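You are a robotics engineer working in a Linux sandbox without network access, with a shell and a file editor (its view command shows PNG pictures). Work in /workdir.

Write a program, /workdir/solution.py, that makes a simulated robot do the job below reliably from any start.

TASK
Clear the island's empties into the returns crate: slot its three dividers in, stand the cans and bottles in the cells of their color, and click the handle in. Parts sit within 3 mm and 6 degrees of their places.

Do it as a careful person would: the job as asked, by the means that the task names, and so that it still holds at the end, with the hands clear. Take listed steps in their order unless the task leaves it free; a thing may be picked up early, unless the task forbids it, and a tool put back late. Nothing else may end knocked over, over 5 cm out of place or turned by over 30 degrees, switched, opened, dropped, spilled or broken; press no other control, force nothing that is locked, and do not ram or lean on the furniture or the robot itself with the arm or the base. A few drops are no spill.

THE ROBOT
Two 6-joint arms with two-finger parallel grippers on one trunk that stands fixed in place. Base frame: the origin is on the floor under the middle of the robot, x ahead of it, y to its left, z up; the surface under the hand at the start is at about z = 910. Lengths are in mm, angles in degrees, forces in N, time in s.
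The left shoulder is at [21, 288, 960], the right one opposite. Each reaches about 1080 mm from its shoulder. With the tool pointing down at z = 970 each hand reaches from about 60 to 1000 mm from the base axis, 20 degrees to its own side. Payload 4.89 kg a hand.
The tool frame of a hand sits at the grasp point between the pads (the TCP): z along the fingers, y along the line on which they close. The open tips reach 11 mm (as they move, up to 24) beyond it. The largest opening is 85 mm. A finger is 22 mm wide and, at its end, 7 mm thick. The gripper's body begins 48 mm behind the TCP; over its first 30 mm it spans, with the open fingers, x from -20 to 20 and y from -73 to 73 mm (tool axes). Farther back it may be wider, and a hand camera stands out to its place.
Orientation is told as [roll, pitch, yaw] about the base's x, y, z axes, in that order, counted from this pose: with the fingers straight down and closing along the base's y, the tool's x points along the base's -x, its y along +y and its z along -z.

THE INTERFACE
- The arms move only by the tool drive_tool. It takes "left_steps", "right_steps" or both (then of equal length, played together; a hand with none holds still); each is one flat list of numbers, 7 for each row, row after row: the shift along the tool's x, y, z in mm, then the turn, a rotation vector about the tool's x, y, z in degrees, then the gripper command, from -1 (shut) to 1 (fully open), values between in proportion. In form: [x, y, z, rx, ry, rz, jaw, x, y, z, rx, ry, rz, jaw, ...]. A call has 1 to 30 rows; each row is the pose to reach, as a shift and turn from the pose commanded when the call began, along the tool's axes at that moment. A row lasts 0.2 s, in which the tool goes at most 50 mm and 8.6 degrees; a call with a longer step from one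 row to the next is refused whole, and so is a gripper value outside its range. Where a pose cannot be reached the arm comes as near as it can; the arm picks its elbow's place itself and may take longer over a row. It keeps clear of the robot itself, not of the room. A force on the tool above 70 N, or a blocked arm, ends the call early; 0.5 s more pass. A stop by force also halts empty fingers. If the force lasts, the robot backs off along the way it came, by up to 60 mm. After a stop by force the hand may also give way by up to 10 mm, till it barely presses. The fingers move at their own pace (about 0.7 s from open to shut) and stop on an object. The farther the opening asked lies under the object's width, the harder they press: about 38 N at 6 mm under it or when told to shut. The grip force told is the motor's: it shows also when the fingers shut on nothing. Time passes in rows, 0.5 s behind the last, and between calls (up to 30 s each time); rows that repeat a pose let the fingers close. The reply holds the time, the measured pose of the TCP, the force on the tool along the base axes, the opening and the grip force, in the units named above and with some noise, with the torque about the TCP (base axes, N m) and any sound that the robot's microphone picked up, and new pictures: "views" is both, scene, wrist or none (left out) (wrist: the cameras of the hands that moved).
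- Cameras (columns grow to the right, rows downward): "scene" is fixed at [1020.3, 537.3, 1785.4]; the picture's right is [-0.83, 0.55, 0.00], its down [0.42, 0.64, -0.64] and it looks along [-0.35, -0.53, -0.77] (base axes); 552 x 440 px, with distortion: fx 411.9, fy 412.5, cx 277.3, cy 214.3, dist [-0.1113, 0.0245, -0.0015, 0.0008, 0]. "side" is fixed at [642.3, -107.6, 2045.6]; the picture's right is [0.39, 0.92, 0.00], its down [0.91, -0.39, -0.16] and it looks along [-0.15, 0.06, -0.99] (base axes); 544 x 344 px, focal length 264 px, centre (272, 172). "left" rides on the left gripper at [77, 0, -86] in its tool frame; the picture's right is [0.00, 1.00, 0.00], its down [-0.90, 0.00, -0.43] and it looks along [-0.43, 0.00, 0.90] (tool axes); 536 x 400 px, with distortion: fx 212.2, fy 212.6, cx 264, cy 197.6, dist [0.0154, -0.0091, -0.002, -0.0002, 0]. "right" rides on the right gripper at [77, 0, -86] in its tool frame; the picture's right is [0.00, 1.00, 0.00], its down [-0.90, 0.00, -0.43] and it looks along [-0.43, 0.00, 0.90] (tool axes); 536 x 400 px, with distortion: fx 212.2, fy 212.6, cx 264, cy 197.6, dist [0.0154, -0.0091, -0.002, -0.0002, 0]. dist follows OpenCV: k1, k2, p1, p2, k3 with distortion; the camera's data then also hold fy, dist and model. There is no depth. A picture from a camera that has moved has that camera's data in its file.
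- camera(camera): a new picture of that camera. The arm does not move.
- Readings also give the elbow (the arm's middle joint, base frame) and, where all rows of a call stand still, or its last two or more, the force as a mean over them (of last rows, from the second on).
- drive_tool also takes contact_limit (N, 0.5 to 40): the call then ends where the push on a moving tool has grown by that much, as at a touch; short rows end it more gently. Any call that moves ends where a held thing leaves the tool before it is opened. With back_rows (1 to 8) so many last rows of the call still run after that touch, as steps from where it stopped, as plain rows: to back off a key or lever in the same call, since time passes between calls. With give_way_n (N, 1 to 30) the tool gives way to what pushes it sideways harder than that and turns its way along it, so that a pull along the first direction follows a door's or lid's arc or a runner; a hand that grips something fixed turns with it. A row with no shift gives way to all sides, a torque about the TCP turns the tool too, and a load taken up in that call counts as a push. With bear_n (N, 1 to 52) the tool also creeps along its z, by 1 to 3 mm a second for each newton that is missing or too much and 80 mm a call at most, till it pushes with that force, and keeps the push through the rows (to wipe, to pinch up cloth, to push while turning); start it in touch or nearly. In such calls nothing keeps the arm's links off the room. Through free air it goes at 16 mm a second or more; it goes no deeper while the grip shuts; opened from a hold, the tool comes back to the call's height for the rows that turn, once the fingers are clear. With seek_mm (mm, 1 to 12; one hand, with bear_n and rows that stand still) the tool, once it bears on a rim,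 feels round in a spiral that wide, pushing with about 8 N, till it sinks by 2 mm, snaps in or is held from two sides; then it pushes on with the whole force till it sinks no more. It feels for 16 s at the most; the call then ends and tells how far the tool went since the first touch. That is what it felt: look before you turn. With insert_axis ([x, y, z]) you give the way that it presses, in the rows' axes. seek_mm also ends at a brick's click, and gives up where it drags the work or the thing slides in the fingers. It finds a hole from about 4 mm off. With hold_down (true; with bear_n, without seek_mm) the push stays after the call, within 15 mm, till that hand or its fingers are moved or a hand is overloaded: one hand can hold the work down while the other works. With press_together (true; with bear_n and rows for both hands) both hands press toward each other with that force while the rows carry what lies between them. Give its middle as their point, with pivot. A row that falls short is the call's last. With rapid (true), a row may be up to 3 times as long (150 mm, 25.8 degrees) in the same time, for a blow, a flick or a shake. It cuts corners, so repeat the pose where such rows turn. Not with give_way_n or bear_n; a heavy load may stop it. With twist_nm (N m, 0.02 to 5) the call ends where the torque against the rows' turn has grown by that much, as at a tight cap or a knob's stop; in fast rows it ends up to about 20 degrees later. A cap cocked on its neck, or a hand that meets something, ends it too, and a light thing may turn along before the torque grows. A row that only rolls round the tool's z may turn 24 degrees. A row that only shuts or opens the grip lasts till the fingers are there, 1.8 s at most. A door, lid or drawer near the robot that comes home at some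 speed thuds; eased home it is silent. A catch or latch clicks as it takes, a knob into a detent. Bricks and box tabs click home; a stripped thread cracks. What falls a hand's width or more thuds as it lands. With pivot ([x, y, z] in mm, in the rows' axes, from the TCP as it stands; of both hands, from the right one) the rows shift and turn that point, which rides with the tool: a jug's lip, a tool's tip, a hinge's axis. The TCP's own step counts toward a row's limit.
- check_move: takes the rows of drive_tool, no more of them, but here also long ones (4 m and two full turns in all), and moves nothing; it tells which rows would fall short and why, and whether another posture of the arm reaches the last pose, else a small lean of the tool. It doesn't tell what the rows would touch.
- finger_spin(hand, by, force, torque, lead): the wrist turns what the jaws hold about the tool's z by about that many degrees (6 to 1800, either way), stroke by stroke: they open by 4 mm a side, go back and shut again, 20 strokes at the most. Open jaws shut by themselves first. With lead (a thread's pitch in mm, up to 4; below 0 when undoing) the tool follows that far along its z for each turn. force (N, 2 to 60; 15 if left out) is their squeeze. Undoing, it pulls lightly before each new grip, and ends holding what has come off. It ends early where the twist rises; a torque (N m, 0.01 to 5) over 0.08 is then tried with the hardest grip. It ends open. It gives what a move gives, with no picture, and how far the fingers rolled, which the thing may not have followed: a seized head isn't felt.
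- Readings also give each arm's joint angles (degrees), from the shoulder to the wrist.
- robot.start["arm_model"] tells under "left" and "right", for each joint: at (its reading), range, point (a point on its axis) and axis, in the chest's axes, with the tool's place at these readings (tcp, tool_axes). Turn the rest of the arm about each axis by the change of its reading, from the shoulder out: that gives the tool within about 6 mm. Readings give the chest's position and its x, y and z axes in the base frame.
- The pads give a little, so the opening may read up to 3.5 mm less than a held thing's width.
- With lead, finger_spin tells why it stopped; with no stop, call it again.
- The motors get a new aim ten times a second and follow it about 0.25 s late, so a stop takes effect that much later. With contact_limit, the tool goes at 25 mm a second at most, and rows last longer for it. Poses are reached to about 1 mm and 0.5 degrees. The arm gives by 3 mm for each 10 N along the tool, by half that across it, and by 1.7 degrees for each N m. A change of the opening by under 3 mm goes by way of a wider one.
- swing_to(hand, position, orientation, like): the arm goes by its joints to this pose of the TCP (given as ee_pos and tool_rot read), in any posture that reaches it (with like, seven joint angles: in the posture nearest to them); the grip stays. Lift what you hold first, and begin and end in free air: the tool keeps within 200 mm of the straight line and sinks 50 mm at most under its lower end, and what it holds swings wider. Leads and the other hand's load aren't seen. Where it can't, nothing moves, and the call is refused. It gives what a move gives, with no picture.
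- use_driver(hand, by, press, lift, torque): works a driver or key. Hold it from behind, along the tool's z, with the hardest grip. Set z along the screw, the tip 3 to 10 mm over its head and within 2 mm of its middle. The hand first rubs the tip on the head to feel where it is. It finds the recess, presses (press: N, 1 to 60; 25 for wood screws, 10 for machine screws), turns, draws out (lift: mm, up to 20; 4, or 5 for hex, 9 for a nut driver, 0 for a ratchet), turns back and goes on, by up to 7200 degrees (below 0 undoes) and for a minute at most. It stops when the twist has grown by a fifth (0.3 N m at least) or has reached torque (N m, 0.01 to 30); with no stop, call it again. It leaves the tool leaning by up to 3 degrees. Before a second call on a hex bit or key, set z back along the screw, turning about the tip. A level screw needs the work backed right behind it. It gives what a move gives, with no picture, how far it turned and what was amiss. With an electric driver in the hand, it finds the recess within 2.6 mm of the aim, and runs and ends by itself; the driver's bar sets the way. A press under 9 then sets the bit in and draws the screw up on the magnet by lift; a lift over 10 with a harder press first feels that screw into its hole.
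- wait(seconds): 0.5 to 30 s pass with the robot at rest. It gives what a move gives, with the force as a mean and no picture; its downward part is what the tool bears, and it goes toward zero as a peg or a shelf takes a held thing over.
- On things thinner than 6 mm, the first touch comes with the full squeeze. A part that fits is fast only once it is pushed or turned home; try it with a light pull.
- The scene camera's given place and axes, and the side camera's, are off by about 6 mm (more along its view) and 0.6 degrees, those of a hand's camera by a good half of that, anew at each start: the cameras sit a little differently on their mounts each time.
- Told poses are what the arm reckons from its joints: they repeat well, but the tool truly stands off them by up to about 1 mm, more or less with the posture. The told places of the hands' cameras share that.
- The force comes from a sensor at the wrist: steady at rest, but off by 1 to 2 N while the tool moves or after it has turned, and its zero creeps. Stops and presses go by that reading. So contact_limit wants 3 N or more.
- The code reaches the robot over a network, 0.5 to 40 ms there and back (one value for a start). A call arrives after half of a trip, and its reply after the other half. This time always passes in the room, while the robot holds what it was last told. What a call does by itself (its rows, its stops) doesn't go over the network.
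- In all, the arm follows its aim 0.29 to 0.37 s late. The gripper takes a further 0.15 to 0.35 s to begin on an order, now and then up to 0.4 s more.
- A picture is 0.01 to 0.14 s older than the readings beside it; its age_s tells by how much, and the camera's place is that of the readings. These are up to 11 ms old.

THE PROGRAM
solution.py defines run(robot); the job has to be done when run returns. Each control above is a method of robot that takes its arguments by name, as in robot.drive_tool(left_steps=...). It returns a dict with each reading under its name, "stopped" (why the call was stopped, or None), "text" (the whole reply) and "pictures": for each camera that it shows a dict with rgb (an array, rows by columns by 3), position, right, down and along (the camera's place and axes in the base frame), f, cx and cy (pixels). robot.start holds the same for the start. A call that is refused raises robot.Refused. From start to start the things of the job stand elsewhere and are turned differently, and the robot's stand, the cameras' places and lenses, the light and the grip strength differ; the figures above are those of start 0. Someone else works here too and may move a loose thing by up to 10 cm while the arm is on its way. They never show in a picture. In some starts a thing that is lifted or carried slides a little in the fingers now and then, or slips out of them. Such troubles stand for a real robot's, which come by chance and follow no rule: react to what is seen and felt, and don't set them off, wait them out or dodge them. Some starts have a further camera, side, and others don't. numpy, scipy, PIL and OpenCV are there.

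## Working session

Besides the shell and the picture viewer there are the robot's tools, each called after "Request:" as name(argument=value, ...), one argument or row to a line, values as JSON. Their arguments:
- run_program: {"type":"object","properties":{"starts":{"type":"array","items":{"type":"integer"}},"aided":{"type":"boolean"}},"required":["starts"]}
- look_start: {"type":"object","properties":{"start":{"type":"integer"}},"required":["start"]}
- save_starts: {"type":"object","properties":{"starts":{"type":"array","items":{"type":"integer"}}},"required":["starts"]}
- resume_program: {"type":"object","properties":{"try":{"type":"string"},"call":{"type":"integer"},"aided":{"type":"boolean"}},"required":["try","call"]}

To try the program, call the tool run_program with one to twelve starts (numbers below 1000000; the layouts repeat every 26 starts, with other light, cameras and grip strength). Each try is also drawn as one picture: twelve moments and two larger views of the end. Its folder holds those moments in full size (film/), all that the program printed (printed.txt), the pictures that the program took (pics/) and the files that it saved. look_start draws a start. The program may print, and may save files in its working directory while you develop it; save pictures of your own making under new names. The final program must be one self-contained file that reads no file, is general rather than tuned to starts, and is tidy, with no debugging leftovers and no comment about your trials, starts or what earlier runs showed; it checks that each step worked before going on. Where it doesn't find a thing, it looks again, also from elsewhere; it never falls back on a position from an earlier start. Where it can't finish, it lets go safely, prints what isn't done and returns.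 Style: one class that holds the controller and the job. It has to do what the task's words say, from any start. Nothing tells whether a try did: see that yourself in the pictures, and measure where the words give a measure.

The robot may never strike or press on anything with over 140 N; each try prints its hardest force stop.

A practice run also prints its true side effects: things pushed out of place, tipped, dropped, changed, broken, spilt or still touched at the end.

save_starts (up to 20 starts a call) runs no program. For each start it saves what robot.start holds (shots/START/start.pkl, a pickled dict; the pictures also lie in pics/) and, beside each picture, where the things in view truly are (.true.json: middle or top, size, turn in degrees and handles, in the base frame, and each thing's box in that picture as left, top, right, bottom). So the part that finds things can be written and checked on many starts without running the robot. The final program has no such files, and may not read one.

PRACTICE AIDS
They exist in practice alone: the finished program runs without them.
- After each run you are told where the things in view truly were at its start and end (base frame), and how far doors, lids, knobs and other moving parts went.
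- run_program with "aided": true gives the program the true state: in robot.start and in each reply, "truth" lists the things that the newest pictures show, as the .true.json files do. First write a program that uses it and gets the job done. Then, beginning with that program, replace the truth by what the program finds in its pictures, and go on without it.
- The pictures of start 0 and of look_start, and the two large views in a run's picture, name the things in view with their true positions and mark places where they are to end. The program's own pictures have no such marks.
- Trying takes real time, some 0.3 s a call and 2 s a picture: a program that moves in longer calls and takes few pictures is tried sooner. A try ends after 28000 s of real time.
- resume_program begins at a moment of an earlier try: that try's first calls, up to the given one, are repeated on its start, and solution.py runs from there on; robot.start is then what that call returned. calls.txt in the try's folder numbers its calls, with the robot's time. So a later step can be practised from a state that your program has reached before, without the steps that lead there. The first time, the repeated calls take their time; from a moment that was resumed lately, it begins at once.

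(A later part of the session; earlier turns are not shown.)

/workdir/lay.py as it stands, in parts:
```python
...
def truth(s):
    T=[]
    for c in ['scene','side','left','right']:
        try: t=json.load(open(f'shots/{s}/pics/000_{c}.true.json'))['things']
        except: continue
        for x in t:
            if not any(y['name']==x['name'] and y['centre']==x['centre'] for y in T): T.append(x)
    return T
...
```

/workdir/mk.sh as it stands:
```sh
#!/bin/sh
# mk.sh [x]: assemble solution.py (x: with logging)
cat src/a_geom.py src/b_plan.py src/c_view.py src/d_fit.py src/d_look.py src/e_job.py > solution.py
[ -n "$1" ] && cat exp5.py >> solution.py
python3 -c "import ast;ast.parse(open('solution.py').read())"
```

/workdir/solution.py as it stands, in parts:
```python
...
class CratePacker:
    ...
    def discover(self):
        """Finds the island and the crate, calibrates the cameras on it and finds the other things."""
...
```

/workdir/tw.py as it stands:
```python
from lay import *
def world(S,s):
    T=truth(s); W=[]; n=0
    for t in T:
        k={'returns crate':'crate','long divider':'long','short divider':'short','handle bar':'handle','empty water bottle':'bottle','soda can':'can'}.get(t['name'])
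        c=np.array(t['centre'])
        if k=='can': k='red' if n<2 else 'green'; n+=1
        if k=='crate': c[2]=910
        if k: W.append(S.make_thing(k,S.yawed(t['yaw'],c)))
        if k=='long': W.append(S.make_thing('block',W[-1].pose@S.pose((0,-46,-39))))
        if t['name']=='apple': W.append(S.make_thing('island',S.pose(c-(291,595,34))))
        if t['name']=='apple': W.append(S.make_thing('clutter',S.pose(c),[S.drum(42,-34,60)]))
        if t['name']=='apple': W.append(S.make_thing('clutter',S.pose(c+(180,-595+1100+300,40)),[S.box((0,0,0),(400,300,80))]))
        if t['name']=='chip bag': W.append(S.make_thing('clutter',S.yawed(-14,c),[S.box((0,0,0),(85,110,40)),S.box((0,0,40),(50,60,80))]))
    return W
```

```bash
cd /workdir && ./mk.sh && wc -l solution.py && cp -r src src_bak3 && cat dv.py ed.py two.sh cut.py m4.py fake4.py m7.py && ls eps v | head -80
```

```text
1905 solution.py
# dev: load recorded pictures as views
import types,glob,pickle,sys,os,time
import numpy as np,cv2
from mont import mont
np.set_printoptions(suppress=True,precision=2,linewidth=220)
S=types.ModuleType('S'); exec(compile(''.join(open(f).read() for f in sorted(glob.glob('src/[a-e]*.py'))),'all.py','exec'),S.__dict__)
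open('all.py','w').write(''.join(open(f).read() for f in sorted(glob.glob('src/[a-e]*.py'))))
RUNS=[d for d in sorted(glob.glob('runs/00[89]_*')) if os.path.getsize(d+'/pics.pkl')>12e6]
KIND={'returns crate':'crate','long divider':'long','short divider':'short','handle bar':'handle','empty water bottle':'bottle','soda can':'can','slotted block':'block'}
def toolof(P,h):
    T=S.pose(P[h+'_ee_pos']); T[:3,:3]=S.Rotation.from_euler('xyz',P[h+'_tool_rot'],degrees=True).as_matrix(); return T@S.DOWN
def gaps(p): return {h:min(85,max(0,p['now'][h+'_finger_gap'])) for h in S.HANDS}
def load(d,keep=lambda p:True):
    P=pickle.load(open(d+'/pics.pkl','rb')); C={}; V=[]
    for i,p in enumerate(P):
        if not(keep(p) or p['tag']=='survey'): continue
        c=C.setdefault(p['cam'],S.Record(name=p['cam'],mount=np.eye(4),white=None))
        v=S.make_view(c,p,{h:toolof(p['now'],h) for h in S.HANDS},gaps(p)); v.p=p; v.tag=p['tag']; v.i=i; V.append(v)
    for c in C.values(): c.white=S.island_colour([v for v in V if v.camera is c and v.tag=='survey'])
    return V
def truth0(V):
    "things at the start"
    T=max((v.p['truth'] for v in V[:12]),key=len); W=[]; n=0
    for t in T:
        k=KIND.get(t['name']); c=np.array(t['centre'])
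        if k=='can': k='red' if n<2 else 'green'; n+=1
        if k=='crate': c[2]=910
        if k and k!='block': W.append(S.make_thing(k,S.yawed(t['yaw'],c)))
        if k=='long': W.append(S.make_thing('block',W[-1].pose@S.pose((0,-46,-39))))
        if t['name']=='apple': W.append(S.make_thing('apple',S.pose(c),[S.drum(39,-34,34)]))
        if t['name']=='chip bag': W.append(S.make_thing('bag',S.yawed(-14,c),[S.box((0,0,0),(85,110,40))]))
    return W
def show(v,g=.7): return (255*(v.rgb/255)**g).astype('u1')
def calib(V,W):
    c=W[0]; p00=c.pose; U=[v for v in V if v.tag=='cal']; t=[t for t in U[0].p['truth'] if t['name']=='returns crate'][0]
    p0=S.yawed(t['yaw'],(*t['centre'][:2],910)); same=S.apart(p0,p00)[0]<2
    for h in S.HANDS:
        c.pose=p0; U=[v for v in V[4:] if v.camera.name==h and (v.tag=='cal' or same and v.tag=='survey')]
        S.refine(c,U,W,(10,10,0,0,0,4),[U[0].camera],(8,6,4,3,2,1.5)); U[0].camera.off=c.pose[:3,3]-p0[:3,3]
    c.pose=p0
def world(v,W):
    "the job's world at this picture, and the current thing"
    R=[S.make_thing(k,p) if k in S.SOLIDS else None for k,p,s in v.p['world']]
    for t,(k,p,s) in zip(R,v.p['world']):
        if t: t.seat=s
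    return [t for t in R if t and t.kind!='island']+[t for t in W if t.kind in('apple','bag')],R[v.p['cur']]
def vec(T): return np.r_[T[:3,3],S.turn_of(T)]
def over(v,things,W=(),z=3,crop=None,size=None,g=.7):
    im=cv2.resize(show(v,g),None,fx=z,fy=z,interpolation=cv2.INTER_CUBIC); P=[]
    for t in things:
        p=S.project(v,S.apply(t.pose,S.contour(t,v,W)[:,0])); P.append(p)
        for u in ((p+.5)*z-.5).round().astype(int): cv2.circle(im,tuple(map(int,u)),1 if z>1 else 0,(0,255,255),-1)
    if size:
        p=np.concatenate(P); p=p[(S.sample(v.free,p)==1)] if crop is None else S.project(v,np.array([crop],float)); c=((p.min(0)+p.max(0))/2 if len(p) else np.array([268,200]))*z
        im=cv2.getRectSubPix(im,size,(int(c[0])+.5,int(c[1])+.5))
    return im
def load2(d):
    P=pickle.load(open(d+'/pics.pkl','rb')); C={}; V=[]
    for i,p in enumerate(P):
        c=C.setdefault(p['cam'],S.Record(name=p['cam'],mount=np.eye(4),white=None)); c.mount=p['mount']
        v=S.make_view(c,p,{h:toolof(p['now'],h) for h in S.HANDS},gaps(p)); v.p=p; v.tag=p['tag']; v.i=i; V.append(v)
    for c in C.values(): c.white=S.island_colour([v for v in V if v.camera is c and v.tag=='survey'])
    return V
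def crop(v,pt,z=6,size=(640,420),g=.6):
    c=S.project(v,np.array([pt],float))[0]; im=(255*(v.p['rgb']/255)**g).astype('u1')
    M=np.array([[z,0,size[0]/2-z*c[0]],[0,z,size[1]/2-z*c[1]]]); return cv2.warpAffine(im,M,size,flags=cv2.INTER_CUBIC)
def wld(v):
    R=[S.make_thing(k,p) for k,p,s in v.p['world'] if k!='clutter']
    for t,(k,p,s) in zip(R,[w for w in v.p['world'] if w[0]!='clutter']): t.seat=s
    return R
def load3(f):
    P=pickle.load(open(f,'rb')); C={}; V=[]
    for i,p in enumerate(P):
        c=C.setdefault(p['cam'],S.Record(name=p['cam'],mount=np.eye(4),white=None)); c.mount=p['mount']
        v=S.make_view(c,p,{h:toolof(p['now'],h) for h in S.HANDS},gaps(p)); v.p=p; v.tag=p['tag']; v.i=i; V.append(v)
    for c in C.values(): c.white=S.island_colour([v for v in V if v.camera is c and v.tag=='survey'])
    return [v for v in V if v.tag=='again'],[v for v in V if v.tag=='hunt']
def truths(V):
    T=[]
    for v in V:
        for t in v.p['truth']:
            if not any(u['name']==t['name'] and S.norm(np.array(u['centre'])-t['centre'])<4 for u in T): T.append(t)
    return T
def lost(V,W):
    "true things that the world lacks"
    R=[]
    for t in truths(V):
        k=KIND.get(t['name'])
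        if k and k not in('crate','block') and not any((w.kind==k or k=='can' and w.kind in S.CANS) and S.norm(w.pose[:3,3]-t['centre'])<14 for w in W): R.append((k,t))
    return R
class E:
    def __init__(s,n):
        import glob; s.p=glob.glob('src/%s*.py'%n)[0]; s.s=open(s.p).read()
    def __enter__(s): return s
    def __exit__(s,t,*a):
        if not t: open(s.p,'w').write(s.s)
    def rep(s,a,b):
        assert s.s.count(a)==1,(s.s.count(a),a); s.s=s.s.replace(a,b)
    def span(s,a,b,new):
        i=s.s.index(a); j=s.s.index(b,i+1) if b else len(s.s); s.s=s.s[:i]+new+s.s[j:]
f=$1; shift; (python3 $f 0 "$@" > o0.txt 2>&1 & python3 $f 1 "$@" > o1.txt 2>&1; wait); cat o0.txt o1.txt | sort
# cut the big pickles of run 013 into look_again episodes
import pickle,glob,os,numpy as np,sys
os.makedirs('eps',exist_ok=True)
for d in sorted(glob.glob('runs/%s_start*'%sys.argv[1])):
    P=pickle.load(open(d+'/pics.pkl','rb')); n=0; i=0; surv=[p for p in P if p['tag']=='survey']; seen=set()
    while i<len(P):
        if P[i]['tag']=='again' and P[i]['cam']=='scene':
            j=i+1
            while j<len(P) and P[j]['tag'] in('again','hunt') and P[j]['cam']!='scene': j+=1
            T={}
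            for p in P[i:j]:
                for t in p['truth']: T[(t['name'],tuple(np.round(np.array(t['centre'])/8)))]=t
            key=(tuple(sorted(T)),tuple(np.round([p for p in P[i:j] if p['cam']=='left'][1]['now']['left_ee_pos'],-1)))
            if key not in seen and any(p['tag']=='hunt' for p in P[i:j]):
                seen.add(key); pickle.dump(surv+P[i:j],open('eps/%s_%s_%03d.pkl'%(sys.argv[1],d.split('start')[1],i),'wb')); n+=1
            i=j
        else: i+=1
    print(d,len(P),n)
from dv import *
n=0
for f in sorted(glob.glob('eps/*.pkl')):
    if not any(f[8:-4]==a for a in sys.argv[3:]): continue
    n+=1
    if n%2!=int(sys.argv[1]): continue
    A,H=load3(f); W=wld(H[0]); L=lost(A,W)
    for k in dict.fromkeys(k for k,t in L):
        if k not in sys.argv[2].split(): continue
        T=[t for kk,t in L if kk==k]
        if k=='can': k='green'
        t0=time.time(); G=S.fallen_guesses(k,A,W[1],W); o=''; t1=time.time()-t0; done=False
        for g in G:
            t=min(T,key=lambda t:S.norm(t['centre']-g.pose[:3,3])); d=S.norm(t['centre']-g.pose[:3,3])
            o+=' | d%3.0f l%3.0f %.2f'%(d,S.lean_of(g.pose),g.score)
            C=max((H[i:i+3] for i in range(0,len(H),3)),key=lambda C:-max(S.norm(S.project(v,g.pose[None,:3,3])[0]-(264,130)) for v in C))
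            if not done and max(S.norm(S.project(v,g.pose[None,:3,3])[0]-(264,130)) for v in C)<90:
                done=True; t0=time.time(); g=S.fit_fallen(g,C,W); o+=' -> d%.1f l%3.0f %.2f %.0fs'%(S.norm(t['centre']-g.pose[:3,3]),S.lean_of(g.pose),g.bare,time.time()-t0)
        print(f[8:-4].ljust(6),k,'%.0fs'%t1,'t%3d'%T[0]['tilt'],o,flush=True)
from fake import *
for n in sys.argv[2:][int(sys.argv[1])::2]:
    t0=time.time(); f=G(int(n) if n.isdigit() else n); S.print=lambda *a:f.log.append(a[0]); f.run()
    print(n,' '.join(f.log[1:]),'cpu %.0fs'%(time.time()-t0),flush=True)
# save worlds with the fallen things fitted
from dv import *
for n in sys.argv[2:][int(sys.argv[1])::2]:
    A,H=load3('eps/013_%s.pkl'%n); W=wld(H[0]); o=''
    for k,t in lost(A,W):
        if k=='can': k='green'
        C=[S.yawed(t['yaw']+y,t['centre'])@S.pose(turn=r) for y in ((0,90) if k in S.ROUND else (0,)) for a in(t['tilt'],-t['tilt']) for r in((a,0,0),(0,a,0))]
        g=S.best_of(S.fit_loosely(k,T,A,W) for T in C); g.pose[:3,3]=t['centre']
        if t['tilt']%90==0: g.pose=S.levelled(k,g.pose)
        if k=='handle' and S.lean_of(g.pose)>100: g.pose=g.pose@S.pose(turn=(180,0,0))
        W.append(g); o+=' %s %.2f'%(k,g.cost)
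    W.append(S.find_clutter(A+H,W)); pickle.dump([(t.kind,t.pose,t.solids,t.seat) for t in W],open('v/w_%s.pkl'%n,'wb')); print(n,o)
eps:
013_0_022.pkl
013_0_043.pkl
013_0_063.pkl
013_11_028.pkl
013_11_048.pkl
013_11_060.pkl
013_11_108.pkl
013_11_144.pkl
013_11_192.pkl
013_11_268.pkl
013_12_023.pkl
013_12_042.pkl
013_1_022.pkl
013_1_043.pkl
013_1_068.pkl
013_1_079.pkl
013_2_018.pkl
013_2_039.pkl
013_2_063.pkl
013_2_091.pkl
013_2_121.pkl
013_2_211.pkl
013_2_321.pkl
013_3_018.pkl
013_3_042.pkl
013_3_066.pkl
013_3_091.pkl
013_3_106.pkl
013_4_018.pkl
013_4_036.pkl
013_4_057.pkl
013_4_091.pkl
013_4_103.pkl
013_4_121.pkl
013_5_018.pkl
013_5_033.pkl
013_5_049.pkl
013_5_070.pkl
013_5_092.pkl
013_7_018.pkl
013_7_029.pkl
013_7_046.pkl
013_9_022.pkl
013_9_042.pkl
016_101_038.pkl
016_101_066.pkl
016_101_083.pkl
016_105_022.pkl
016_107_022.pkl
016_108_026.pkl
016_110_080.pkl
016_110_107.pkl
016_110_134.pkl
016_110_161.pkl
016_110_188.pkl
016_110_215.pkl
016_110_242.pkl
016_110_296.pkl
016_110_323.pkl
016_110_350.pkl
016_111_067.pkl
016_113_022.pkl
016_115_074.pkl

v:
a.jpg
a.png
b.jpg
b.png
hover.pkl
slip.pkl
w_0_022.pkl
w_11_048.pkl
w_12_023.pkl
w_15.pkl
w_19.pkl
w_1_022.pkl
w_2_018.pkl
w_2_039.pkl
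```

Request:
run_program(
  starts=[200,201,202],
)

```text
start 200: the program ran to its end; ended at 967 s after 318 calls; force stops 0; side effects: none; picture: runs/017_start200/film.png
truly, at the start (base frame, mm): returns crate middle [681.0, 27.0, 1018.0], turned 91.0 degrees; long divider middle [759.0, -241.0, 949.0], turned 88.0 degrees; short divider middle [829.0, -242.0, 949.0], turned 88.0 degrees; short divider middle [794.0, -241.0, 949.0], turned 88.0 degrees; soda can middle [843.0, 224.0, 971.0], turned 18.0 degrees; soda can middle [714.0, 232.0, 971.0], turned -42.0 degrees; soda can middle [496.0, -276.0, 971.0], turned -13.0 degrees; soda can middle [690.0, 379.0, 971.0], turned 124.0 degrees; empty water bottle middle [304.0, -55.0, 1010.0], turned 73.0 degrees; empty water bottle middle [493.0, -98.0, 1010.0], turned -17.0 degrees; handle bar middle [630.0, -277.0, 919.0], turned -79.0 degrees; bottle cap middle [493.0, -98.0, 1108.0], turned -17.0 degrees; bottle cap middle [304.0, -55.0, 1108.0], turned 73.0 degrees; apple middle [511.0, 41.0, 944.0], turned 120.0 degrees; chip bag middle [505.0, 225.0, 945.0]; slotted block middle [805.0, -242.0, 922.0], turned 88.0 degrees
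truly, at the end (base frame, mm): returns crate middle [679.0, 33.0, 1018.0], turned 91.0 degrees; long divider middle [679.0, 33.0, 950.0], turned -89.0 degrees; short divider middle [679.0, 72.0, 950.0], turned 1.0 degrees; short divider middle [680.0, -6.0, 950.0], turned -179.0 degrees; soda can middle [721.0, -47.0, 980.0], turned -11.0 degrees; soda can middle [640.0, -47.0, 980.0], turned 37.0 degrees; soda can middle [640.0, 32.0, 980.0], turned 173.0 degrees; soda can middle [719.0, 32.0, 980.0], turned -82.0 degrees; empty water bottle middle [639.0, 112.0, 1019.0], turned -57.0 degrees; empty water bottle middle [717.0, 111.0, 1019.0], turned 89.0 degrees; handle bar middle [679.0, 33.0, 1116.0], turned 91.0 degrees
truly, parts that move: tongs arm turns from 0 (shut) to 8 (open) degrees: -0 at the start, -0 to -0 on the way, -0 at the end; cutlery drawer slides from 0 (shut) to 400 (open) mm: 0 at the start, 0 to 0 on the way, 0 at the end
Looking again: the right hand didn't arrive: stopped in row 11 (right hand): the held thing left the tool; the commanded pose is now the measured one.
The crate is packed.

start 201: the program ran to its end; ended at 613 s after 172 calls; force stops 0; side effects: none; picture: runs/017_start201/film.png
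truly, at the start (base frame, mm): returns crate middle [1061.0, 258.0, 1018.0], turned 137.0 degrees; long divider middle [782.0, -90.0, 949.0], turned 73.0 degrees; short divider middle [849.0, -110.0, 949.0], turned 73.0 degrees; short divider middle [816.0, -100.0, 949.0], turned 73.0 degrees; soda can middle [759.0, 404.0, 971.0], turned 83.0 degrees; soda can middle [733.0, 282.0, 971.0], turned -73.0 degrees; soda can middle [592.0, 79.0, 971.0], turned 58.0 degrees; soda can middle [851.0, 513.0, 971.0], turned 128.0 degrees; empty water bottle middle [743.0, 88.0, 1010.0], turned 149.0 degrees; empty water bottle middle [399.0, 127.0, 1010.0], turned -8.0 degrees; handle bar middle [880.0, -119.0, 927.0], turned 73.0 degrees; bottle cap middle [399.0, 127.0, 1108.0], turned -8.0 degrees; apple middle [611.0, 241.0, 944.0], turned 120.0 degrees; bottle cap middle [743.0, 88.0, 1108.0], turned 149.0 degrees; chip bag middle [605.0, 425.0, 945.0]
truly, at the end (base frame, mm): returns crate middle [1061.0, 258.0, 1018.0], turned 137.0 degrees; long divider middle [782.0, -90.0, 949.0], turned 73.0 degrees; short divider middle [849.0, -110.0, 949.0], turned 73.0 degrees; short divider middle [816.0, -100.0, 949.0], turned 73.0 degrees; soda can middle [759.0, 404.0, 971.0], turned 83.0 degrees; soda can middle [733.0, 282.0, 971.0], turned -73.0 degrees; soda can middle [592.0, 79.0, 971.0], turned 58.0 degrees; soda can middle [851.0, 513.0, 971.0], turned 128.0 degrees; empty water bottle middle [418.0, 270.0, 1010.0], turned 59.0 degrees; empty water bottle middle [399.0, 127.0, 1010.0], turned -8.0 degrees; handle bar middle [450.0, -181.0, 919.0], turned 60.0 degrees; bottle cap middle [418.0, 270.0, 1108.0], turned 59.0 degrees; bottle cap middle [399.0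, 127.0, 1108.0], turned -8.0 degrees
truly, parts that move: cutlery drawer slides from 0 (shut) to 400 (open) mm: 0 at the start, 0 to 0 on the way, 0 at the end
Stopped: a long divider isn't to be found or to be reached.
Not done: long divider, short divider, green can, red can, bottle, handle.

start 202: the program ran to its end; ended at 753 s after 243 calls; force stops 0; side effects: none; picture: runs/017_start202/film.png
truly, at the start (base frame, mm): returns crate middle [727.0, 99.0, 1018.0], turned 95.0 degrees; long divider middle [732.0, -209.0, 949.0], turned 87.0 degrees; short divider middle [802.0, -212.0, 949.0], turned 87.0 degrees; short divider middle [767.0, -210.0, 949.0], turned 87.0 degrees; soda can middle [982.0, -160.0, 971.0], turned 128.0 degrees; soda can middle [972.0, 384.0, 971.0], turned -60.0 degrees; soda can middle [568.0, -37.0, 971.0], turned 179.0 degrees; soda can middle [851.0, 328.0, 971.0], turned 127.0 degrees; empty water bottle middle [436.0, 207.0, 1010.0], turned -90.0 degrees; empty water bottle middle [639.0, -128.0, 1010.0], turned 118.0 degrees; handle bar middle [834.0, -213.0, 927.0], turned 87.0 degrees; bottle cap middle [436.0, 207.0, 1108.0], turned -90.0 degrees; bottle cap middle [639.0, -128.0, 1108.0], turned 118.0 degrees; apple middle [561.0, 141.0, 944.0], turned 120.0 degrees; chip bag middle [555.0, 325.0, 945.0]; slotted block middle [778.0, -211.0, 922.0], turned 87.0 degrees
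truly, at the end (base frame, mm): returns crate middle [725.0, 103.0, 1018.0], turned 95.0 degrees; long divider middle [725.0, 103.0, 950.0], turned 95.0 degrees; short divider middle [728.0, 64.0, 950.0], turned 5.0 degrees; short divider middle [721.0, 142.0, 950.0], turned 5.0 degrees; soda can middle [692.0, 21.0, 980.0], turned 58.0 degrees; soda can middle [770.0, 28.0, 980.0], turned -175.0 degrees; soda can middle [685.0, 99.0, 980.0], turned -161.0 degrees; soda can middle [763.0, 108.0, 980.0], turned -1.0 degrees; empty water bottle middle [679.0, 179.0, 1019.0], turned 140.0 degrees; empty water bottle middle [756.0, 186.0, 1019.0], turned 138.0 degrees; handle bar middle [725.0, 103.0, 1116.0], turned 95.0 degrees
truly, parts that move: tongs arm turns from 0 (shut) to 8 (open) degrees: -0 at the start, -0 to -0 on the way, -0 at the end
The crate is packed.
```

View /workdir/runs/017_start201/film.png

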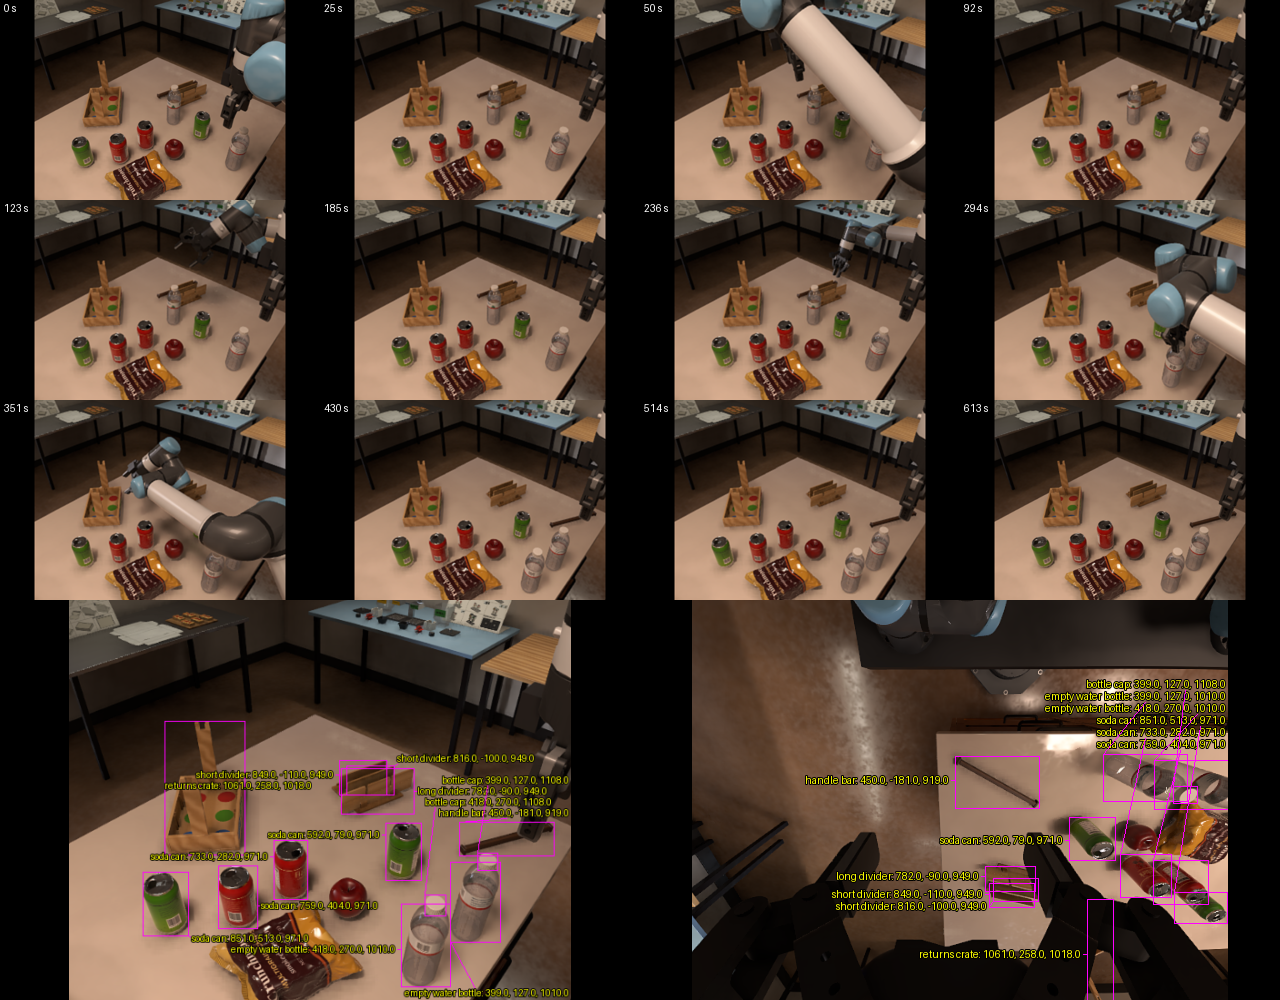

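```bash
cd /workdir && cat fake.py fake3.py; ls runs/017_start201 runs/017_start201/pics | head -30; df -h . | tail -1
```

```text
# kinematic offline run of the job's planning in the true world (numbers) or a saved one (strings)
from dv import *
import tw
np.set_printoptions(suppress=True,precision=0,linewidth=200)
class G(S.CratePacker):
    def __init__(s,n):
        s.n=n; s.T=None; super().__init__(S.Record(start=tw.start(int(str(n).split('_')[0])%26),Refused=KeyError)); s.T=dict(s.aim); s.rows=0; s.calls=0; s.log=[]
    def discover(s):
        n=len(s.overview()),len(s.overview()); s.log.append('views%d,%d'%(n[0]-len(s.cameras),n[1]-len(s.cameras)))
        s.things=tw.world(S,s.n) if type(s.n)==int else [S.Record(**{**vars(S.make_thing(*w[:3])),'seat':w[3] if len(w)>3 else None}) for w in pickle.load(open('v/w_%s.pkl'%s.n,'rb'))]
        s.crate=s.of_kind('crate')[0]
    def tool(s,h): return s.T[h] if s.T else super().tool(h)
    def gap(s,h): return s.hold.grip.width if s.hold and s.hold.hand==h else s.opening[h]
    def drive(s,h,P,**k):
        s.T[h]=s.aim[h]=P[-1]; s.rows+=len(P); s.calls+=1+len(P)//31
        if S.arm_posture(h,np.array(P))[0].min()<-1: s.log.append('REACH!')
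        if s.hold and s.hold.hand==h: s.hold.thing.pose=P[-1]@s.hold.pose
    def snap(s,c): return S.Record(tool=s.T.get(c),camera=s.cameras[c])
    def holds(s,*a): return True
    def measure(s,t,v): t.views.append(v); return True
    def check_crate(s,v): return True
    def click_in(s,h): return True
    def check_seated(s,t,h,g):
        t.seat=g
        if t.kind not in S.ROUND: s.look_at(t,[h],250,35)
    def gauge(s):
        old,S.search=S.search,lambda *a:0
        try: super().gauge(); s.log.append('gauged')
        finally: S.search=old
    def put(s,goal):
        if '-g' in sys.argv: s.line_up(goal); s.gauge(); s.log.pop()
        super().put(goal)
    def look_again(s,*a): s.log.append('RECOVER')
    def take(s,p):
        s.log.append(f"{p.thing.kind[:3]}{'H' if getattr(p,'onward',0) else ''}:{p.hand[0]}{round(np.degrees(np.arcsin(p.grip.pose[0,2]))):+d}{'c%d'%p.grip.cant if p.grip.cant else ''}({p.cost:.0f})"+(f"->{p.way[-1][:2,3]-p.way[0][:2,3]}" if p.thing is s.crate else '' if p.goal.seat is not None else f"->{p.goal.pose[:2,3]}"))
        if "-v" in sys.argv: print(s.log[-1],round(time.process_time()),flush=True)
        super().take(p)
if __name__=='__main__':
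  for n in eval(sys.argv[1]):
    t0=time.time(); f=G(n); f.run()
    print(n,' '.join(f.log),'sim %.0fs cpu %.0fs'%(f.rows*.2+f.calls*.5,time.time()-t0),flush=True)
# handover planning for a flat divider / rolled handle
from fake import *
for n,kind,at in eval(sys.argv[1]):
    f=G(n); f.discover(); t=f.of_kind(kind)[0]; t0=time.time()
    t.pose=S.yawed(at[2],(*at[:2],910+(2.5 if kind!='handle' else 11)))@S.pose(turn=(90,0,0)); t.fallen=True
    p=f.next_plan([t]); print(n,kind,p and (p.hand,p.cost,p.grip.cant),'%.0fs'%(time.time()-t0))
    if p: f.carry(p); print(f.log,t.seat,'%.0fs'%(time.time()-t0))
runs/017_start201:
calls.txt
film
film.png
pics
printed.txt
solution.py

runs/017_start201/pics:
000_left.json
000_left.png
000_right.json
000_right.png
000_scene.json
000_scene.png
000_side.json
000_side.png
003_scene.json
003_scene.png
004_side.json
004_side.png
005_left.json
005_left.png
007_left.json
007_left.png
010_left.json
010_left.png
012_right.json
012_right.png
015_right.json
/dev/vda        252G  9.5G   72G  12% /
```

```bash
cd /workdir && cat tw.py lay.py; python3 - <<'E'
import lay,os
for s in sorted(map(int,os.listdir('shots'))):
    T=lay.truth(s)
    g=lambda n:[t for t in T if t['name']==n]
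    c=g('returns crate'); a=g('apple')
    print(s,s%26,[(t.get('centre') or t.get('middle'),t.get('yaw')) for t in c],[(t.get('centre') or t.get('middle')) for t in a])
E
grep -a TAKE runs/014_start19/printed.txt | head -5;  grep -a stock runs/014_start19/printed.txt | head -2
```

```text
from lay import *
def world(S,s):
    T=truth(s); W=[]; n=0
    for t in T:
        k={'returns crate':'crate','long divider':'long','short divider':'short','handle bar':'handle','empty water bottle':'bottle','soda can':'can'}.get(t['name'])
        c=np.array(t['centre'])
        if k=='can': k='red' if n<2 else 'green'; n+=1
        if k=='crate': c[2]=910
        if k: W.append(S.make_thing(k,S.yawed(t['yaw'],c)))
        if k=='long': W.append(S.make_thing('block',W[-1].pose@S.pose((0,-46,-39))))
        if t['name']=='apple': W.append(S.make_thing('island',S.pose(c-(291,595,34))))
        if t['name']=='apple': W.append(S.make_thing('clutter',S.pose(c),[S.drum(42,-34,60)]))
        if t['name']=='apple': W.append(S.make_thing('clutter',S.pose(c+(180,-595+1100+300,40)),[S.box((0,0,0),(400,300,80))]))
        if t['name']=='chip bag': W.append(S.make_thing('clutter',S.yawed(-14,c),[S.box((0,0,0),(85,110,40)),S.box((0,0,40),(50,60,80))]))
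    return W
import json,pickle,glob,sys
import numpy as np
def truth(s):
    T=[]
    for c in ['scene','side','left','right']:
        try: t=json.load(open(f'shots/{s}/pics/000_{c}.true.json'))['things']
        except: continue
        for x in t:
            if not any(y['name']==x['name'] and y['centre']==x['centre'] for y in T): T.append(x)
    return T
def start(s): return pickle.load(open(f'shots/{s}/start.pkl','rb'))
if __name__=='__main__':
  for s in range(40):
    d=start(s)
    print('==',s,list(d['pictures']),d['left_ee_pos'],d['right_ee_pos'],d['chest position'],d['pictures']['scene']['position'],d['pictures']['scene']['f'],d['pictures']['scene']['rgb'].shape,d['pictures']['left']['f'],d['pictures']['left']['rgb'].shape)
    if s>27: continue
    print('   '+'; '.join(f"{x['name'].split()[-1] if 'div' not in x['name'] else x['name'][:4]} {[int(v) for v in x['centre']]} {x.get('yaw','') if x['name'].split()[-1] not in ('can','bottle','apple') else ''}{' TILT' if x.get('tilt',0) else ''}" for x in truth(s) if 'cap' not in x['name']))
0 0 [([690.0, 106.0, 1018.0], 102.0)] [[511.0, 91.0, 944.0]]
1 1 [([625.0, 184.0, 1018.0], 93.0)] [[461.0, 191.0, 944.0]]
2 2 [([633.0, 205.0, 1018.0], 94.0)] [[461.0, 191.0, 944.0]]
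3 3 [([740.0, 170.0, 1018.0], 90.0)] [[561.0, 191.0, 944.0]]
4 4 [([701.0, 149.0, 1018.0], 88.0)] [[511.0, 141.0, 944.0]]
5 5 [([680.0, 106.0, 1018.0], 96.0)] [[511.0, 141.0, 944.0]]
6 6 [([746.0, 110.0, 1018.0], 93.0)] [[561.0, 92.0, 944.0]]
7 7 [([699.0, 139.0, 1018.0], 73.0)] [[511.0, 141.0, 944.0]]
8 8 [([748.0, 80.0, 1018.0], 90.0)] [[561.0, 91.0, 944.0]]
9 9 [([797.0, 28.0, 1018.0], 69.0)] [[561.0, 41.0, 944.0]]
10 10 [([769.0, 212.0, 1018.0], 170.0)] [[461.0, 191.0, 944.0]]
11 11 [([722.0, 22.0, 1018.0], 104.0)] [[511.0, 41.0, 944.0]]
12 12 [([676.0, 163.0, 1018.0], 87.0)] [[511.0, 141.0, 944.0]]
13 13 [([630.0, 236.0, 1018.0], 96.0)] [[461.0, 241.0, 944.0]]
14 14 [([748.0, 180.0, 1018.0], 90.0)] [[561.0, 191.0, 944.0]]
15 15 [([639.0, 211.0, 1018.0], 85.0)] [[461.0, 241.0, 944.0]]
16 16 [([721.0, 63.0, 1018.0], 83.0)] [[511.0, 91.0, 944.0]]
17 17 [([628.0, 174.0, 1018.0], 84.0)] [[461.0, 191.0, 944.0]]
18 18 [([681.0, 27.0, 1018.0], 91.0)] [[511.0, 41.0, 944.0]]
19 19 [([1061.0, 258.0, 1018.0], 137.0)] [[611.0, 242.0, 944.0]]
20 20 [([727.0, 99.0, 1018.0], 95.0)] [[561.0, 141.0, 944.0]]
21 21 [([637.0, 150.0, 1018.0], 88.0)] [[461.0, 191.0, 944.0]]
22 22 [([783.0, 52.0, 1018.0], 6.0)] [[561.0, 42.0, 944.0]]
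23 23 [([679.0, 172.0, 1018.0], 93.0)] [[511.0, 142.0, 944.0]]
24 24 [([666.0, 137.0, 1018.0], 90.0)] [[511.0, 141.0, 944.0]]
25 25 [([692.0, 15.0, 1018.0], 102.0)] [[511.0, 41.0, 944.0]]
26 0 [([690.0, 106.0, 1018.0], 102.0)] [[511.0, 91.0, 944.0]]
27 1 [([625.0, 184.0, 1018.0], 93.0)] [[461.0, 191.0, 944.0]]
28 2 [([633.0, 206.0, 1018.0], 94.0)] [[461.0, 191.0, 944.0]]
29 3 [([740.0, 170.0, 1018.0], 90.0)] [[561.0, 191.0, 944.0]]
30 4 [([701.0, 150.0, 1018.0], 88.0)] [[511.0, 142.0, 944.0]]
31 5 [([680.0, 106.0, 1018.0], 96.0)] [[511.0, 141.0, 944.0]]
32 6 [([746.0, 110.0, 1018.0], 92.0)] [[561.0, 91.0, 944.0]]
33 7 [([699.0, 139.0, 1018.0], 73.0)] [[511.0, 142.0, 944.0]]
34 8 [([748.0, 80.0, 1018.0], 90.0)] [[561.0, 91.0, 944.0]]
35 9 [([797.0, 28.0, 1018.0], 69.0)] [[561.0, 41.0, 944.0]]
36 10 [([769.0, 212.0, 1018.0], 170.0)] [[461.0, 191.0, 944.0]]
37 11 [([722.0, 22.0, 1018.0], 104.0)] [[511.0, 41.0, 944.0]]
38 12 [([676.0, 163.0, 1018.0], 87.0)] [[511.0, 141.0, 944.0]]
39 13 [([630.0, 236.0, 1018.0], 96.0)] [[461.0, 241.0, 944.0]]
107 3 [([740.0, 170.0, 1018.0], 90.0)] [[561.0, 191.0, 944.0]]
t162 TAKE red left tilt 0 x 0 cant 0 cost 0 seat None cpu 64
t205 TAKE bottle left tilt -15 x 2 cant 0 cost 1 seat None cpu 69
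t235 TAKE crate left tilt -30 x 5 cant 0 cost 88 seat False cpu 70
t291 TAKE bottle right tilt 0 x 0 cant 0 cost 38 seat None cpu 90
t332 TAKE long left tilt -20 x -17 cant 0 cost 27 seat 0 cpu 93
t120 stock isl(315,-355) cra(1061,258) blo(826,-102) lon(782,-89) sho(849,-109) sho(815,-101) red(733,283) red(758,405) gre(590,79) gre(850,516) bot(743,88) bot(398,127) han(879,-119) clu(100,-700)
t644 stock isl(315,-355) cra(824,220) blo(824,-102) lon(824,221) sho(819,260) sho(815,-100) red(630,-90) red(759,405) gre(590,78) gre(850,514) bot(480,-29) bot(420,-181) han(879,-119) clu(100,-700)
```

```bash
cd /workdir && cat > exp7.py <<'E'
# practice only: discover, save the world, stop
class Z(X):
    def work(s):
        s.discover(); pickle.dump([(t.kind,t.pose,t.solids,t.seat) for t in s.things],open('world.pkl','wb'))
X=Z
E
./mk.sh x; cat exp7.py >> solution.py
```

```text
(no output)
```

Request:
run_program(
  starts=[201,71,97,123,149,175],
  aided=true,
)

```text
start 201: the program ran to its end; ended at 207 s after 54 calls; force stops 0; side effects: none; picture: runs/018_start201/film.png
truly, at the start (base frame, mm): returns crate middle [1061.0, 258.0, 1018.0], turned 137.0 degrees; long divider middle [782.0, -90.0, 949.0], turned 73.0 degrees; short divider middle [849.0, -110.0, 949.0], turned 73.0 degrees; short divider middle [816.0, -100.0, 949.0], turned 73.0 degrees; soda can middle [759.0, 404.0, 971.0], turned 83.0 degrees; soda can middle [733.0, 282.0, 971.0], turned -73.0 degrees; soda can middle [592.0, 79.0, 971.0], turned 58.0 degrees; soda can middle [851.0, 513.0, 971.0], turned 128.0 degrees; empty water bottle middle [743.0, 88.0, 1010.0], turned 149.0 degrees; empty water bottle middle [399.0, 127.0, 1010.0], turned -8.0 degrees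; handle bar middle [880.0, -119.0, 927.0], turned 73.0 degrees; bottle cap middle [399.0, 127.0, 1108.0], turned -8.0 degrees; apple middle [611.0, 241.0, 944.0], turned 120.0 degrees; bottle cap middle [743.0, 88.0, 1108.0], turned 149.0 degrees; chip bag middle [605.0, 425.0, 945.0]
truly, at the end (base frame, mm): returns crate middle [1061.0, 258.0, 1018.0], turned 137.0 degrees; long divider middle [782.0, -90.0, 949.0], turned 73.0 degrees; short divider middle [849.0, -110.0, 949.0], turned 73.0 degrees; short divider middle [816.0, -100.0, 949.0], turned 73.0 degrees; soda can middle [759.0, 404.0, 971.0], turned 83.0 degrees; soda can middle [733.0, 282.0, 971.0], turned -73.0 degrees; soda can middle [592.0, 79.0, 971.0], turned 58.0 degrees; soda can middle [851.0, 513.0, 971.0], turned 128.0 degrees; empty water bottle middle [743.0, 88.0, 1010.0], turned 149.0 degrees; empty water bottle middle [399.0, 127.0, 1010.0], turned -8.0 degrees; handle bar middle [880.0, -119.0, 927.0], turned 73.0 degrees; bottle cap middle [399.0, 127.0, 1108.0], turned -8.0 degrees

start 71: the program ran to its end; ended at 171 s after 41 calls; force stops 0; side effects: none; picture: runs/018_start71/film.png
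truly, at the start (base frame, mm): returns crate middle [1061.0, 258.0, 1018.0], turned 137.0 degrees; long divider middle [782.0, -90.0, 949.0], turned 73.0 degrees; short divider middle [849.0, -110.0, 949.0], turned 73.0 degrees; short divider middle [816.0, -100.0, 949.0], turned 73.0 degrees; soda can middle [759.0, 404.0, 971.0], turned 83.0 degrees; soda can middle [733.0, 282.0, 971.0], turned -73.0 degrees; soda can middle [592.0, 79.0, 971.0], turned 58.0 degrees; soda can middle [851.0, 513.0, 971.0], turned 128.0 degrees; empty water bottle middle [743.0, 88.0, 1010.0], turned 149.0 degrees; empty water bottle middle [399.0, 127.0, 1010.0], turned -8.0 degrees; handle bar middle [880.0, -119.0, 927.0], turned 73.0 degrees; bottle cap middle [399.0, 127.0, 1108.0], turned -8.0 degrees; chip bag middle [605.0, 425.0, 945.0]; apple middle [611.0, 241.0, 944.0], turned 120.0 degrees; bottle cap middle [743.0, 88.0, 1108.0], turned 149.0 degrees
truly, at the end (base frame, mm): returns crate middle [1061.0, 258.0, 1018.0], turned 137.0 degrees; long divider middle [782.0, -90.0, 949.0], turned 73.0 degrees; short divider middle [849.0, -110.0, 949.0], turned 73.0 degrees; short divider middle [816.0, -100.0, 949.0], turned 73.0 degrees; soda can middle [759.0, 404.0, 971.0], turned 83.0 degrees; soda can middle [733.0, 282.0, 971.0], turned -73.0 degrees; soda can middle [592.0, 79.0, 971.0], turned 58.0 degrees; soda can middle [851.0, 513.0, 971.0], turned 128.0 degrees; empty water bottle middle [743.0, 88.0, 1010.0], turned 149.0 degrees; empty water bottle middle [399.0, 127.0, 1010.0], turned -8.0 degrees; handle bar middle [880.0, -119.0, 927.0], turned 73.0 degrees; bottle cap middle [399.0, 127.0, 1108.0], turned -8.0 degrees

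start 97: the program ran to its end; ended at 206 s after 55 calls; force stops 0; side effects: none; picture: runs/018_start97/film.png
truly, at the start (base frame, mm): returns crate middle [1061.0, 258.0, 1018.0], turned 137.0 degrees; long divider middle [782.0, -90.0, 949.0], turned 73.0 degrees; short divider middle [849.0, -110.0, 949.0], turned 73.0 degrees; short divider middle [816.0, -100.0, 949.0], turned 73.0 degrees; soda can middle [759.0, 404.0, 971.0], turned 83.0 degrees; soda can middle [733.0, 282.0, 971.0], turned -73.0 degrees; soda can middle [592.0, 79.0, 971.0], turned 58.0 degrees; soda can middle [851.0, 513.0, 971.0], turned 128.0 degrees; empty water bottle middle [743.0, 88.0, 1010.0], turned 149.0 degrees; empty water bottle middle [399.0, 127.0, 1010.0], turned -8.0 degrees; handle bar middle [880.0, -119.0, 927.0], turned 73.0 degrees; bottle cap middle [399.0, 127.0, 1108.0], turned -8.0 degrees; apple middle [611.0, 241.0, 944.0], turned 120.0 degrees; bottle cap middle [743.0, 88.0, 1108.0], turned 149.0 degrees; chip bag middle [605.0, 425.0, 945.0]
truly, at the end (base frame, mm): returns crate middle [1061.0, 258.0, 1018.0], turned 137.0 degrees; long divider middle [782.0, -90.0, 949.0], turned 73.0 degrees; short divider middle [849.0, -110.0, 949.0], turned 73.0 degrees; short divider middle [816.0, -100.0, 949.0], turned 73.0 degrees; soda can middle [759.0, 404.0, 971.0], turned 83.0 degrees; soda can middle [733.0, 282.0, 971.0], turned -73.0 degrees; soda can middle [592.0, 79.0, 971.0], turned 58.0 degrees; soda can middle [851.0, 513.0, 971.0], turned 128.0 degrees; empty water bottle middle [743.0, 88.0, 1010.0], turned 149.0 degrees; empty water bottle middle [399.0, 127.0, 1010.0], turned -8.0 degrees; handle bar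 middle [880.0, -119.0, 927.0], turned 73.0 degrees; bottle cap middle [399.0, 127.0, 1108.0], turned -8.0 degrees

start 123: the program ran to its end; ended at 211 s after 55 calls; force stops 0; side effects: none; picture: runs/018_start123/film.png
truly, at the start (base frame, mm): returns crate middle [1061.0, 258.0, 1018.0], turned 137.0 degrees; long divider middle [782.0, -90.0, 949.0], turned 73.0 degrees; short divider middle [849.0, -110.0, 949.0], turned 73.0 degrees; short divider middle [816.0, -100.0, 949.0], turned 73.0 degrees; soda can middle [759.0, 404.0, 971.0], turned 83.0 degrees; soda can middle [733.0, 282.0, 971.0], turned -73.0 degrees; soda can middle [592.0, 79.0, 971.0], turned 58.0 degrees; soda can middle [851.0, 513.0, 971.0], turned 128.0 degrees; empty water bottle middle [743.0, 88.0, 1010.0], turned 149.0 degrees; empty water bottle middle [399.0, 127.0, 1010.0], turned -8.0 degrees; handle bar middle [880.0, -119.0, 927.0], turned 73.0 degrees; bottle cap middle [399.0, 127.0, 1108.0], turned -8.0 degrees; chip bag middle [605.0, 425.0, 945.0]; apple middle [611.0, 241.0, 944.0], turned 120.0 degrees; bottle cap middle [743.0, 88.0, 1108.0], turned 149.0 degrees
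truly, at the end (base frame, mm): returns crate middle [1061.0, 258.0, 1018.0], turned 137.0 degrees; long divider middle [782.0, -90.0, 949.0], turned 73.0 degrees; short divider middle [849.0, -110.0, 949.0], turned 73.0 degrees; short divider middle [816.0, -100.0, 949.0], turned 73.0 degrees; soda can middle [759.0, 404.0, 971.0], turned 83.0 degrees; soda can middle [733.0, 282.0, 971.0], turned -73.0 degrees; soda can middle [592.0, 79.0, 971.0], turned 58.0 degrees; soda can middle [851.0, 513.0, 971.0], turned 128.0 degrees; empty water bottle middle [743.0, 88.0, 1010.0], turned 149.0 degrees; empty water bottle middle [399.0, 127.0, 1010.0], turned -8.0 degrees; handle bar middle [880.0, -119.0, 927.0], turned 73.0 degrees; bottle cap middle [399.0, 127.0, 1108.0], turned -8.0 degrees

start 149: the program ran to its end; ended at 177 s after 41 calls; force stops 0; side effects: none; picture: runs/018_start149/film.png
truly, at the start (base frame, mm): returns crate middle [1061.0, 258.0, 1018.0], turned 137.0 degrees; long divider middle [782.0, -89.0, 949.0], turned 73.0 degrees; short divider middle [849.0, -110.0, 949.0], turned 73.0 degrees; short divider middle [816.0, -100.0, 949.0], turned 73.0 degrees; soda can middle [759.0, 404.0, 971.0], turned 83.0 degrees; soda can middle [733.0, 283.0, 971.0], turned -73.0 degrees; soda can middle [592.0, 79.0, 971.0], turned 58.0 degrees; soda can middle [851.0, 513.0, 971.0], turned 128.0 degrees; empty water bottle middle [742.0, 88.0, 1010.0], turned 149.0 degrees; empty water bottle middle [399.0, 127.0, 1010.0], turned -8.0 degrees; handle bar middle [880.0, -119.0, 927.0], turned 73.0 degrees; bottle cap middle [399.0, 127.0, 1108.0], turned -8.0 degrees; apple middle [611.0, 242.0, 944.0], turned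 120.0 degrees; chip bag middle [605.0, 425.0, 945.0]; bottle cap middle [742.0, 88.0, 1108.0], turned 149.0 degrees
truly, at the end (base frame, mm): returns crate middle [1061.0, 258.0, 1018.0], turned 137.0 degrees; long divider middle [782.0, -89.0, 949.0], turned 73.0 degrees; short divider middle [849.0, -110.0, 949.0], turned 73.0 degrees; short divider middle [816.0, -100.0, 949.0], turned 73.0 degrees; soda can middle [759.0, 404.0, 971.0], turned 83.0 degrees; soda can middle [733.0, 283.0, 971.0], turned -73.0 degrees; soda can middle [592.0, 79.0, 971.0], turned 58.0 degrees; soda can middle [851.0, 513.0, 971.0], turned 128.0 degrees; empty water bottle middle [742.0, 88.0, 1010.0], turned 149.0 degrees; empty water bottle middle [399.0, 127.0, 1010.0], turned -8.0 degrees; handle bar middle [880.0, -119.0, 927.0], turned 73.0 degrees; bottle cap middle [399.0, 127.0, 1108.0], turned -8.0 degrees

start 175: the program ran to its end; ended at 175 s after 42 calls; force stops 0; side effects: none; picture: runs/018_start175/film.png
truly, at the start (base frame, mm): returns crate middle [1061.0, 258.0, 1018.0], turned 137.0 degrees; long divider middle [782.0, -90.0, 949.0], turned 73.0 degrees; short divider middle [849.0, -110.0, 949.0], turned 73.0 degrees; short divider middle [816.0, -100.0, 949.0], turned 73.0 degrees; soda can middle [759.0, 404.0, 971.0], turned 83.0 degrees; soda can middle [733.0, 282.0, 971.0], turned -73.0 degrees; soda can middle [592.0, 79.0, 971.0], turned 58.0 degrees; soda can middle [851.0, 513.0, 971.0], turned 128.0 degrees; empty water bottle middle [743.0, 88.0, 1010.0], turned 149.0 degrees; empty water bottle middle [399.0, 127.0, 1010.0], turned -8.0 degrees; handle bar middle [880.0, -119.0, 927.0], turned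 73.0 degrees; bottle cap middle [399.0, 127.0, 1108.0], turned -8.0 degrees; apple middle [611.0, 241.0, 944.0], turned 120.0 degrees; bottle cap middle [743.0, 88.0, 1108.0], turned 149.0 degrees; chip bag middle [605.0, 425.0, 945.0]
truly, at the end (base frame, mm): returns crate middle [1061.0, 258.0, 1018.0], turned 137.0 degrees; long divider middle [782.0, -90.0, 949.0], turned 73.0 degrees; short divider middle [849.0, -110.0, 949.0], turned 73.0 degrees; short divider middle [816.0, -100.0, 949.0], turned 73.0 degrees; soda can middle [759.0, 404.0, 971.0], turned 83.0 degrees; soda can middle [733.0, 282.0, 971.0], turned -73.0 degrees; soda can middle [592.0, 79.0, 971.0], turned 58.0 degrees; soda can middle [851.0, 513.0, 971.0], turned 128.0 degrees; empty water bottle middle [743.0, 88.0, 1010.0], turned 149.0 degrees; empty water bottle middle [399.0, 127.0, 1010.0], turned -8.0 degrees; handle bar middle [880.0, -119.0, 927.0], turned 73.0 degrees; bottle cap middle [399.0, 127.0, 1108.0], turned -8.0 degrees
```

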